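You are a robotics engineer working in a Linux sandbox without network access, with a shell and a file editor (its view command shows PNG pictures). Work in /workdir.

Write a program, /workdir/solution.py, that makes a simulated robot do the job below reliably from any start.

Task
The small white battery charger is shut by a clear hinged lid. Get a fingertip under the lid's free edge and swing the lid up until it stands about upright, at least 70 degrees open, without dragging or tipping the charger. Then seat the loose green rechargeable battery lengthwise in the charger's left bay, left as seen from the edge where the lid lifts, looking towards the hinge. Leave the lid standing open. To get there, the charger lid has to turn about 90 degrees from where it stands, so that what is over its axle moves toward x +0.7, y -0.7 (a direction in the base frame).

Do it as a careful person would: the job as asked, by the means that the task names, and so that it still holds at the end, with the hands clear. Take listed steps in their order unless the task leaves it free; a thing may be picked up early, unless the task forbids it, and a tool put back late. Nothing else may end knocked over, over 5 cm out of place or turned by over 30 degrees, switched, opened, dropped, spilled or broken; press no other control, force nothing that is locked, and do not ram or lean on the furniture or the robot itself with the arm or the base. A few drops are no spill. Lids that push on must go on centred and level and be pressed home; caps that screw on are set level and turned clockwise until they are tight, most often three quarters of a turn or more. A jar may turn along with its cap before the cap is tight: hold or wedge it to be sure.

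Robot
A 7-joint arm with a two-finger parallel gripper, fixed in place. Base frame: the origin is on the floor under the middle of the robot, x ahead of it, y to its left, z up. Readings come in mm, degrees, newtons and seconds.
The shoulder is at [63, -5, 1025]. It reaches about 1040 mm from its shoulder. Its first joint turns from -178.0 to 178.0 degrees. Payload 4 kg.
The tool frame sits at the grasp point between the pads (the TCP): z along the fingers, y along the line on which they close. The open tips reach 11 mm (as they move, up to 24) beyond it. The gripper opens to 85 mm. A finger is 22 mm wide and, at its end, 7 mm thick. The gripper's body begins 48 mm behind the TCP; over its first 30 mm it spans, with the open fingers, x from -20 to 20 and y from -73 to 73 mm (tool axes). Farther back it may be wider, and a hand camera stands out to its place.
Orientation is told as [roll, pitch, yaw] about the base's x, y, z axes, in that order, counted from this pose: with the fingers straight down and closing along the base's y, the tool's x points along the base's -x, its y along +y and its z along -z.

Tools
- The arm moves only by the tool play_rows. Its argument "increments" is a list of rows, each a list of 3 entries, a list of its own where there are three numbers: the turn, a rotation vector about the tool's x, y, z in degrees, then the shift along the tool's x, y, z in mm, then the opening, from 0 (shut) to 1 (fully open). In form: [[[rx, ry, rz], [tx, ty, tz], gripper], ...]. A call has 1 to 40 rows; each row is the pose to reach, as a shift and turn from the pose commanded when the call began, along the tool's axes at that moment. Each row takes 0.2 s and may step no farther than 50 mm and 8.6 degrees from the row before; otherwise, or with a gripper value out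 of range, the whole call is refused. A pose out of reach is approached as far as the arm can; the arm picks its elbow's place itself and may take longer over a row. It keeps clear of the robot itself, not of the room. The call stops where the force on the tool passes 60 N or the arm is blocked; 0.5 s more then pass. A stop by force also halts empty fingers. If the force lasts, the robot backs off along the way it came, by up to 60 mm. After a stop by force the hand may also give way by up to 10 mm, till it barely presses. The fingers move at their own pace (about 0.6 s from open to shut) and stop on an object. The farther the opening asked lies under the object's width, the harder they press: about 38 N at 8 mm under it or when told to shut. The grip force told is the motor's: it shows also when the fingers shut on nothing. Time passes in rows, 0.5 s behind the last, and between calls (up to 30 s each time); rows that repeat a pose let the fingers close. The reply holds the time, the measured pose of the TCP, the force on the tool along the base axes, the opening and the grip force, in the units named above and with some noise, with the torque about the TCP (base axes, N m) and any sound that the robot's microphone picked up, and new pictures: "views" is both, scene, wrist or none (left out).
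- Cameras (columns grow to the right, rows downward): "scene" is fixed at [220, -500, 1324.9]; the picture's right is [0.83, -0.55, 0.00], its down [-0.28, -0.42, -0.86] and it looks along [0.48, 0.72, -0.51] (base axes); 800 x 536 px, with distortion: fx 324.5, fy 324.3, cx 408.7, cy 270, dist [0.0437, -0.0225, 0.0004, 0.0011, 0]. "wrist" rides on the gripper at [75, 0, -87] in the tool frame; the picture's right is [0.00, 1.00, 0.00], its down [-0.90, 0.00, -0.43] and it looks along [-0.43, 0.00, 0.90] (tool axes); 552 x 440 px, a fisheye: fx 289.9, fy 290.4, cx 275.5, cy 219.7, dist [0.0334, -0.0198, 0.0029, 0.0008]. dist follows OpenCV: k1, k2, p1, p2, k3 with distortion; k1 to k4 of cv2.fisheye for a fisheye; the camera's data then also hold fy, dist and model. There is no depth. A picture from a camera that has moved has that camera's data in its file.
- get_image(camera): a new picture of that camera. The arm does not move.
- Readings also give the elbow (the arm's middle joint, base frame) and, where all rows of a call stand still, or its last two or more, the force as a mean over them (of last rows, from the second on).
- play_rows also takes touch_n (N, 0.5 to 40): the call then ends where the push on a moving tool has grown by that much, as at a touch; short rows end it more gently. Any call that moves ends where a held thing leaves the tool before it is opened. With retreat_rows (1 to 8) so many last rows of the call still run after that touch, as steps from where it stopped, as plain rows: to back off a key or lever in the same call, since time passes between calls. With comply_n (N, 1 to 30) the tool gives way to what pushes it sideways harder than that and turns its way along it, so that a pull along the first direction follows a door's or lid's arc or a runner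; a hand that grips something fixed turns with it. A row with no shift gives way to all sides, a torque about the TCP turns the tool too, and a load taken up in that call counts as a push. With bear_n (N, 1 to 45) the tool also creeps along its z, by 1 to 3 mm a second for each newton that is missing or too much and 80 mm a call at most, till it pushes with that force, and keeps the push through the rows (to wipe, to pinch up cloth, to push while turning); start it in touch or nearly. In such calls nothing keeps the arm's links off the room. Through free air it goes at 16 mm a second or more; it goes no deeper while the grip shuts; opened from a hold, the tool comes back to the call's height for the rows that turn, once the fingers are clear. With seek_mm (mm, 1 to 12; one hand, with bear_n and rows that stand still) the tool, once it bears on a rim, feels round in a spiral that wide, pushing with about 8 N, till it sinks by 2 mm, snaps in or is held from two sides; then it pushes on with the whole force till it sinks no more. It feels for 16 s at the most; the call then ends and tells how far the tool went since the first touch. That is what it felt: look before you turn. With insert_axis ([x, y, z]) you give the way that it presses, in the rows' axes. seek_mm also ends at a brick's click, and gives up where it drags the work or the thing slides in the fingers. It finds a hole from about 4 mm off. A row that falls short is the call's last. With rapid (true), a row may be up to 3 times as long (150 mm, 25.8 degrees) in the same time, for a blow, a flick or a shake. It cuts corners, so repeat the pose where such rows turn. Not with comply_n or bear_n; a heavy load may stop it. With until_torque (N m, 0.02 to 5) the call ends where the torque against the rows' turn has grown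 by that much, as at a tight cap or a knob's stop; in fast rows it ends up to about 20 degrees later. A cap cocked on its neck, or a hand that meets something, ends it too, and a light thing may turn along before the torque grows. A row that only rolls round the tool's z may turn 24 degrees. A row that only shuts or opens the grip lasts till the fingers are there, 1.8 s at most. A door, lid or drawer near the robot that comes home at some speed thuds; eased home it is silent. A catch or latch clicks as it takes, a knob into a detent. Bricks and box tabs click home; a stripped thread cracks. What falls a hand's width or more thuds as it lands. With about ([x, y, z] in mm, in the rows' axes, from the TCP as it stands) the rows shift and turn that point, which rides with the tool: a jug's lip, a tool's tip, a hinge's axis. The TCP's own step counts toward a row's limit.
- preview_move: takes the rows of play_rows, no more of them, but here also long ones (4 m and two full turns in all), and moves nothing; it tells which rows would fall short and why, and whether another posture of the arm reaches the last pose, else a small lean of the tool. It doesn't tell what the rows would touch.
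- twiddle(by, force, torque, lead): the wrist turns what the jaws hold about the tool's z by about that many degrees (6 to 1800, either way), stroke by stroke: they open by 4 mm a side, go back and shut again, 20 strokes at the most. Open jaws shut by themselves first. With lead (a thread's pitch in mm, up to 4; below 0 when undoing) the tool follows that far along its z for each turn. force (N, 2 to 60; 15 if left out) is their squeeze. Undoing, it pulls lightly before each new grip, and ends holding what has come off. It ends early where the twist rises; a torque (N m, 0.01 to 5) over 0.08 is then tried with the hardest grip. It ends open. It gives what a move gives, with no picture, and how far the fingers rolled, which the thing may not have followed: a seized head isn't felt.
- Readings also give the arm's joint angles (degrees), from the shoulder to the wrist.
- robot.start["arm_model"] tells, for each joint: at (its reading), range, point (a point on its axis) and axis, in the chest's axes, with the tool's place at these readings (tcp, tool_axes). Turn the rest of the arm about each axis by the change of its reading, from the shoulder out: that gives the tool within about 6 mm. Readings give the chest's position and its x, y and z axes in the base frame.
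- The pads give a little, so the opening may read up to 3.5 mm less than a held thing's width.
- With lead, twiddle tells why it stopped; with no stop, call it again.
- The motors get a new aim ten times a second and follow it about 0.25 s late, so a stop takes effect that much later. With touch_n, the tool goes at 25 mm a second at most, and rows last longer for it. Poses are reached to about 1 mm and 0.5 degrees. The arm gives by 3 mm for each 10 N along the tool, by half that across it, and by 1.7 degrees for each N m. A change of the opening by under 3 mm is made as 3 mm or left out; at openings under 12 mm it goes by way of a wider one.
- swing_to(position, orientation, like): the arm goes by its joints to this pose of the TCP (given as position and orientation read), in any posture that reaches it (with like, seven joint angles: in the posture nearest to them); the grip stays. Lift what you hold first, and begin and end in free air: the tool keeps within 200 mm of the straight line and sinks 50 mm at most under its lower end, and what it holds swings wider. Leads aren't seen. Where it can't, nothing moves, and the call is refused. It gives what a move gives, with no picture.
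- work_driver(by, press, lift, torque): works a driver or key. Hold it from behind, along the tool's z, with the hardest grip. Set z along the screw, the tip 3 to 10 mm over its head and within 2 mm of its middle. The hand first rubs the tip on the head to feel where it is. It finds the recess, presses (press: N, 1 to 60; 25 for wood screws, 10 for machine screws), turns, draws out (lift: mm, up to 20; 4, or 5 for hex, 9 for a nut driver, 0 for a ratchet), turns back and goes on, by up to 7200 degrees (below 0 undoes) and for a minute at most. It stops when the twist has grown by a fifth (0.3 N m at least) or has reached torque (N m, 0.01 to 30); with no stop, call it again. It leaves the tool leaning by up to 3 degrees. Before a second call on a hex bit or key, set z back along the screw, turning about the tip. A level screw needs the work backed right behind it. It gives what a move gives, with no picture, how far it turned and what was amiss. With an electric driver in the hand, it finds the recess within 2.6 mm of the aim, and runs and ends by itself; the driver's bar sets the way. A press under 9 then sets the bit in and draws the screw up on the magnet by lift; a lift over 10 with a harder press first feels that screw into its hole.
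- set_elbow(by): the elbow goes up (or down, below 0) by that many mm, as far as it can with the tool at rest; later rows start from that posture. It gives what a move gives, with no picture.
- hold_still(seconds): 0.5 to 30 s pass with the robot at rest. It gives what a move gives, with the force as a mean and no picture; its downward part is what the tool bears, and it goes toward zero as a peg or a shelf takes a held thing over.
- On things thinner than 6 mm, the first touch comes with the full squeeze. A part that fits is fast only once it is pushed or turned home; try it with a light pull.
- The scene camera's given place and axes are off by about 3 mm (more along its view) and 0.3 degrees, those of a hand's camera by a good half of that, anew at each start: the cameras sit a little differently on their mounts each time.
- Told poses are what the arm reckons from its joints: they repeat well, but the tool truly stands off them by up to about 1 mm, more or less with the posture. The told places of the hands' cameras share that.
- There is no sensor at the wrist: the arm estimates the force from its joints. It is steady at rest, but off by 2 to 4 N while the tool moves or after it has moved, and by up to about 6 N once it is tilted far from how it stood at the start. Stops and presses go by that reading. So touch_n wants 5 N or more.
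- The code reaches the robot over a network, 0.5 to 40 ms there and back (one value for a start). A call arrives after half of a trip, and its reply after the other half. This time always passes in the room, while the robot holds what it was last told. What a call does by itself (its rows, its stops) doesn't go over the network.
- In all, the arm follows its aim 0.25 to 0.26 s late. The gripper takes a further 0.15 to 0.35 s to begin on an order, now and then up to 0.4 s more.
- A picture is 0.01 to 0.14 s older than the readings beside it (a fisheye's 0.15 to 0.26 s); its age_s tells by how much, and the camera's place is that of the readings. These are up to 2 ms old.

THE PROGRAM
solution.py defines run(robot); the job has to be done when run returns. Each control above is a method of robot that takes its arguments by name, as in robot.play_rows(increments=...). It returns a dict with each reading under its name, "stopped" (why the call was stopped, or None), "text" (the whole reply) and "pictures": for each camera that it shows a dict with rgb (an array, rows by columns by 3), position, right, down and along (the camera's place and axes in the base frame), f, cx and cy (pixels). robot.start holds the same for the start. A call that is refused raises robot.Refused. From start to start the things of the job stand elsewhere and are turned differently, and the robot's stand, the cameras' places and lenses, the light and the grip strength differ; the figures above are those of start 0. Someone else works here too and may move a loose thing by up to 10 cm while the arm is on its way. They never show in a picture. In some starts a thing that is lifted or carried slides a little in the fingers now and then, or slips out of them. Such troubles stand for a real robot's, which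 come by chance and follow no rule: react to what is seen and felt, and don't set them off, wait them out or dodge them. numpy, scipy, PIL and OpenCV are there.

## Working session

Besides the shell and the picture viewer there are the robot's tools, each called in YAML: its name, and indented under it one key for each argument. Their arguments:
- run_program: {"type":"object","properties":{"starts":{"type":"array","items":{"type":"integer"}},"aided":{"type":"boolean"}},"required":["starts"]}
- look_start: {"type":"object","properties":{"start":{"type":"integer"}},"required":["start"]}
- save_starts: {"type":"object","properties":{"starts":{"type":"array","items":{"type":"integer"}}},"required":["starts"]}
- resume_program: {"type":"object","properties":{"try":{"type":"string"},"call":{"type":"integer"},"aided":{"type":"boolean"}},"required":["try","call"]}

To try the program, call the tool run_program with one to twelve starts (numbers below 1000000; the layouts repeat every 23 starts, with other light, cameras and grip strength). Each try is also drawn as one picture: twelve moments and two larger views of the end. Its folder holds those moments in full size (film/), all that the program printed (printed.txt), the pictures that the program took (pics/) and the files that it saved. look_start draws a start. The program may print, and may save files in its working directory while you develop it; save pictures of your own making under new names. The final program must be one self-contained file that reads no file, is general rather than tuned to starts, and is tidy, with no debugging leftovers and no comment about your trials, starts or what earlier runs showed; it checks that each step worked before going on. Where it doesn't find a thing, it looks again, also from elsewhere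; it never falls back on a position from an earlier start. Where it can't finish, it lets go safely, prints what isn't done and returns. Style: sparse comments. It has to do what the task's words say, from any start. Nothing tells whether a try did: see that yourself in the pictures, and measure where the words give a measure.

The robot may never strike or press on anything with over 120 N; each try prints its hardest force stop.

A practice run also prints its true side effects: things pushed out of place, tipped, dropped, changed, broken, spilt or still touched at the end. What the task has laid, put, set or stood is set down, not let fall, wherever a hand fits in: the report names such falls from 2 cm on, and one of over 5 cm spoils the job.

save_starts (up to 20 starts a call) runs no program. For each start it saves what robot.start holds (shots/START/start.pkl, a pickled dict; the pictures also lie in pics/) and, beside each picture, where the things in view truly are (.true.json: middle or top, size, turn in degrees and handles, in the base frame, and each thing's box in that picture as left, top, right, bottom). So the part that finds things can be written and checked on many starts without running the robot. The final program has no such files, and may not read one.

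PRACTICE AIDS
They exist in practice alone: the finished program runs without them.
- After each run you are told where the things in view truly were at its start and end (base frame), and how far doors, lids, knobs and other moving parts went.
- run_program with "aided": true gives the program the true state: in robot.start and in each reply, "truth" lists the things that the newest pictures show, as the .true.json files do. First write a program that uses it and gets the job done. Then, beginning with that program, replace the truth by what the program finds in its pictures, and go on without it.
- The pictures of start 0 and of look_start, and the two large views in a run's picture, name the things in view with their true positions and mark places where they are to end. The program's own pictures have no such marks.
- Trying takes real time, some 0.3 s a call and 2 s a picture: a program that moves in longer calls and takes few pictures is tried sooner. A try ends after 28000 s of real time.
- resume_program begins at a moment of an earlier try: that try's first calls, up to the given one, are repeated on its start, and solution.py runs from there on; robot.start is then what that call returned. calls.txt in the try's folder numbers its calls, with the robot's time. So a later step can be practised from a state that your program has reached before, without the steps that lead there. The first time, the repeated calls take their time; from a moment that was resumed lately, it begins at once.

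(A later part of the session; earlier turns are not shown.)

```bash
cd /workdir && cmp solution.py runs/036_start447/solution.py && echo same file && grep -c slipped runs/036_*/printed.txt | tr '\n' ' ' && ls runs/036_start454/pics/*wrist.png | wc -l && python3 - <<'E'
import glob,cv2,numpy as np
tiles=[]
for d in sorted(glob.glob('runs/036_*')):
    im=cv2.imread(sorted(glob.glob(d+'/pics/*wrist.png'))[-1])[110:400,150:370]
    im=cv2.resize(im,(167,220),interpolation=cv2.INTER_AREA); cv2.putText(im,d[-3:],(3,16),0,0.55,(0,0,255),2); tiles.append(im)
rows=[np.hstack(tiles[:6]),np.hstack(tiles[6:])]
for s,idx in (('447',(14,15,17,18)),('458',(14,15,17,18)),('454',(21,22,24,25))):
    F=sorted(glob.glob(f'runs/036_start{s}/pics/*wrist.png')); ims=[]
    for i in idx:
        im=cv2.resize(cv2.imread(F[i]),(250,200),interpolation=cv2.INTER_AREA); cv2.putText(im,f'{s}:{i}',(3,16),0,0.55,(0,0,255),2); ims.append(im)
    rows.append(np.pad(np.hstack(ims),((0,0),(0,2),(0,0))))
cv2.imwrite('m.png',np.vstack(rows))
E
```

```text
same file
runs/036_start447/printed.txt:0 runs/036_start448/printed.txt:1 runs/036_start449/printed.txt:1 runs/036_start450/printed.txt:2 runs/036_start451/printed.txt:0 runs/036_start452/printed.txt:0 runs/036_start453/printed.txt:0 runs/036_start454/printed.txt:1 runs/036_start455/printed.txt:0 runs/036_start456/printed.txt:0 runs/036_start457/printed.txt:2 runs/036_start458/printed.txt:0 34
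```

View /workdir/m.png

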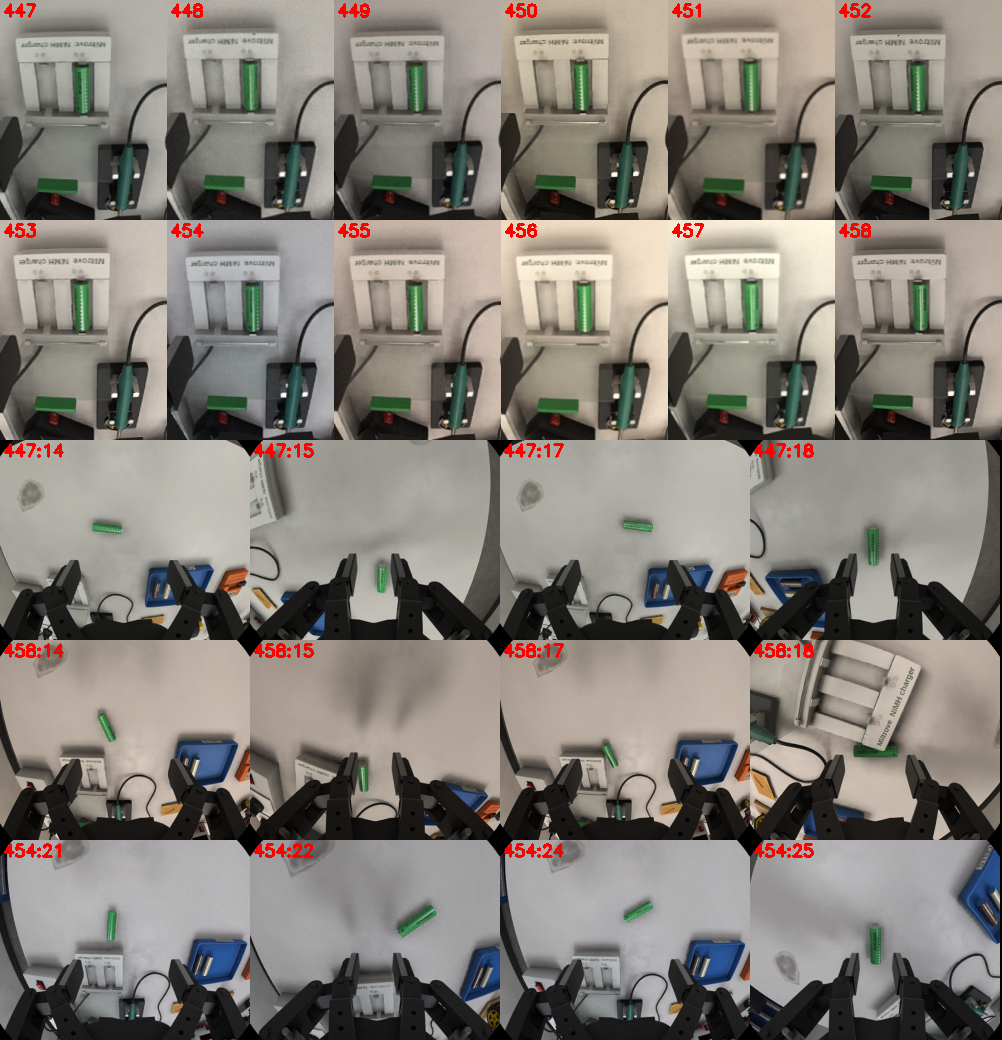

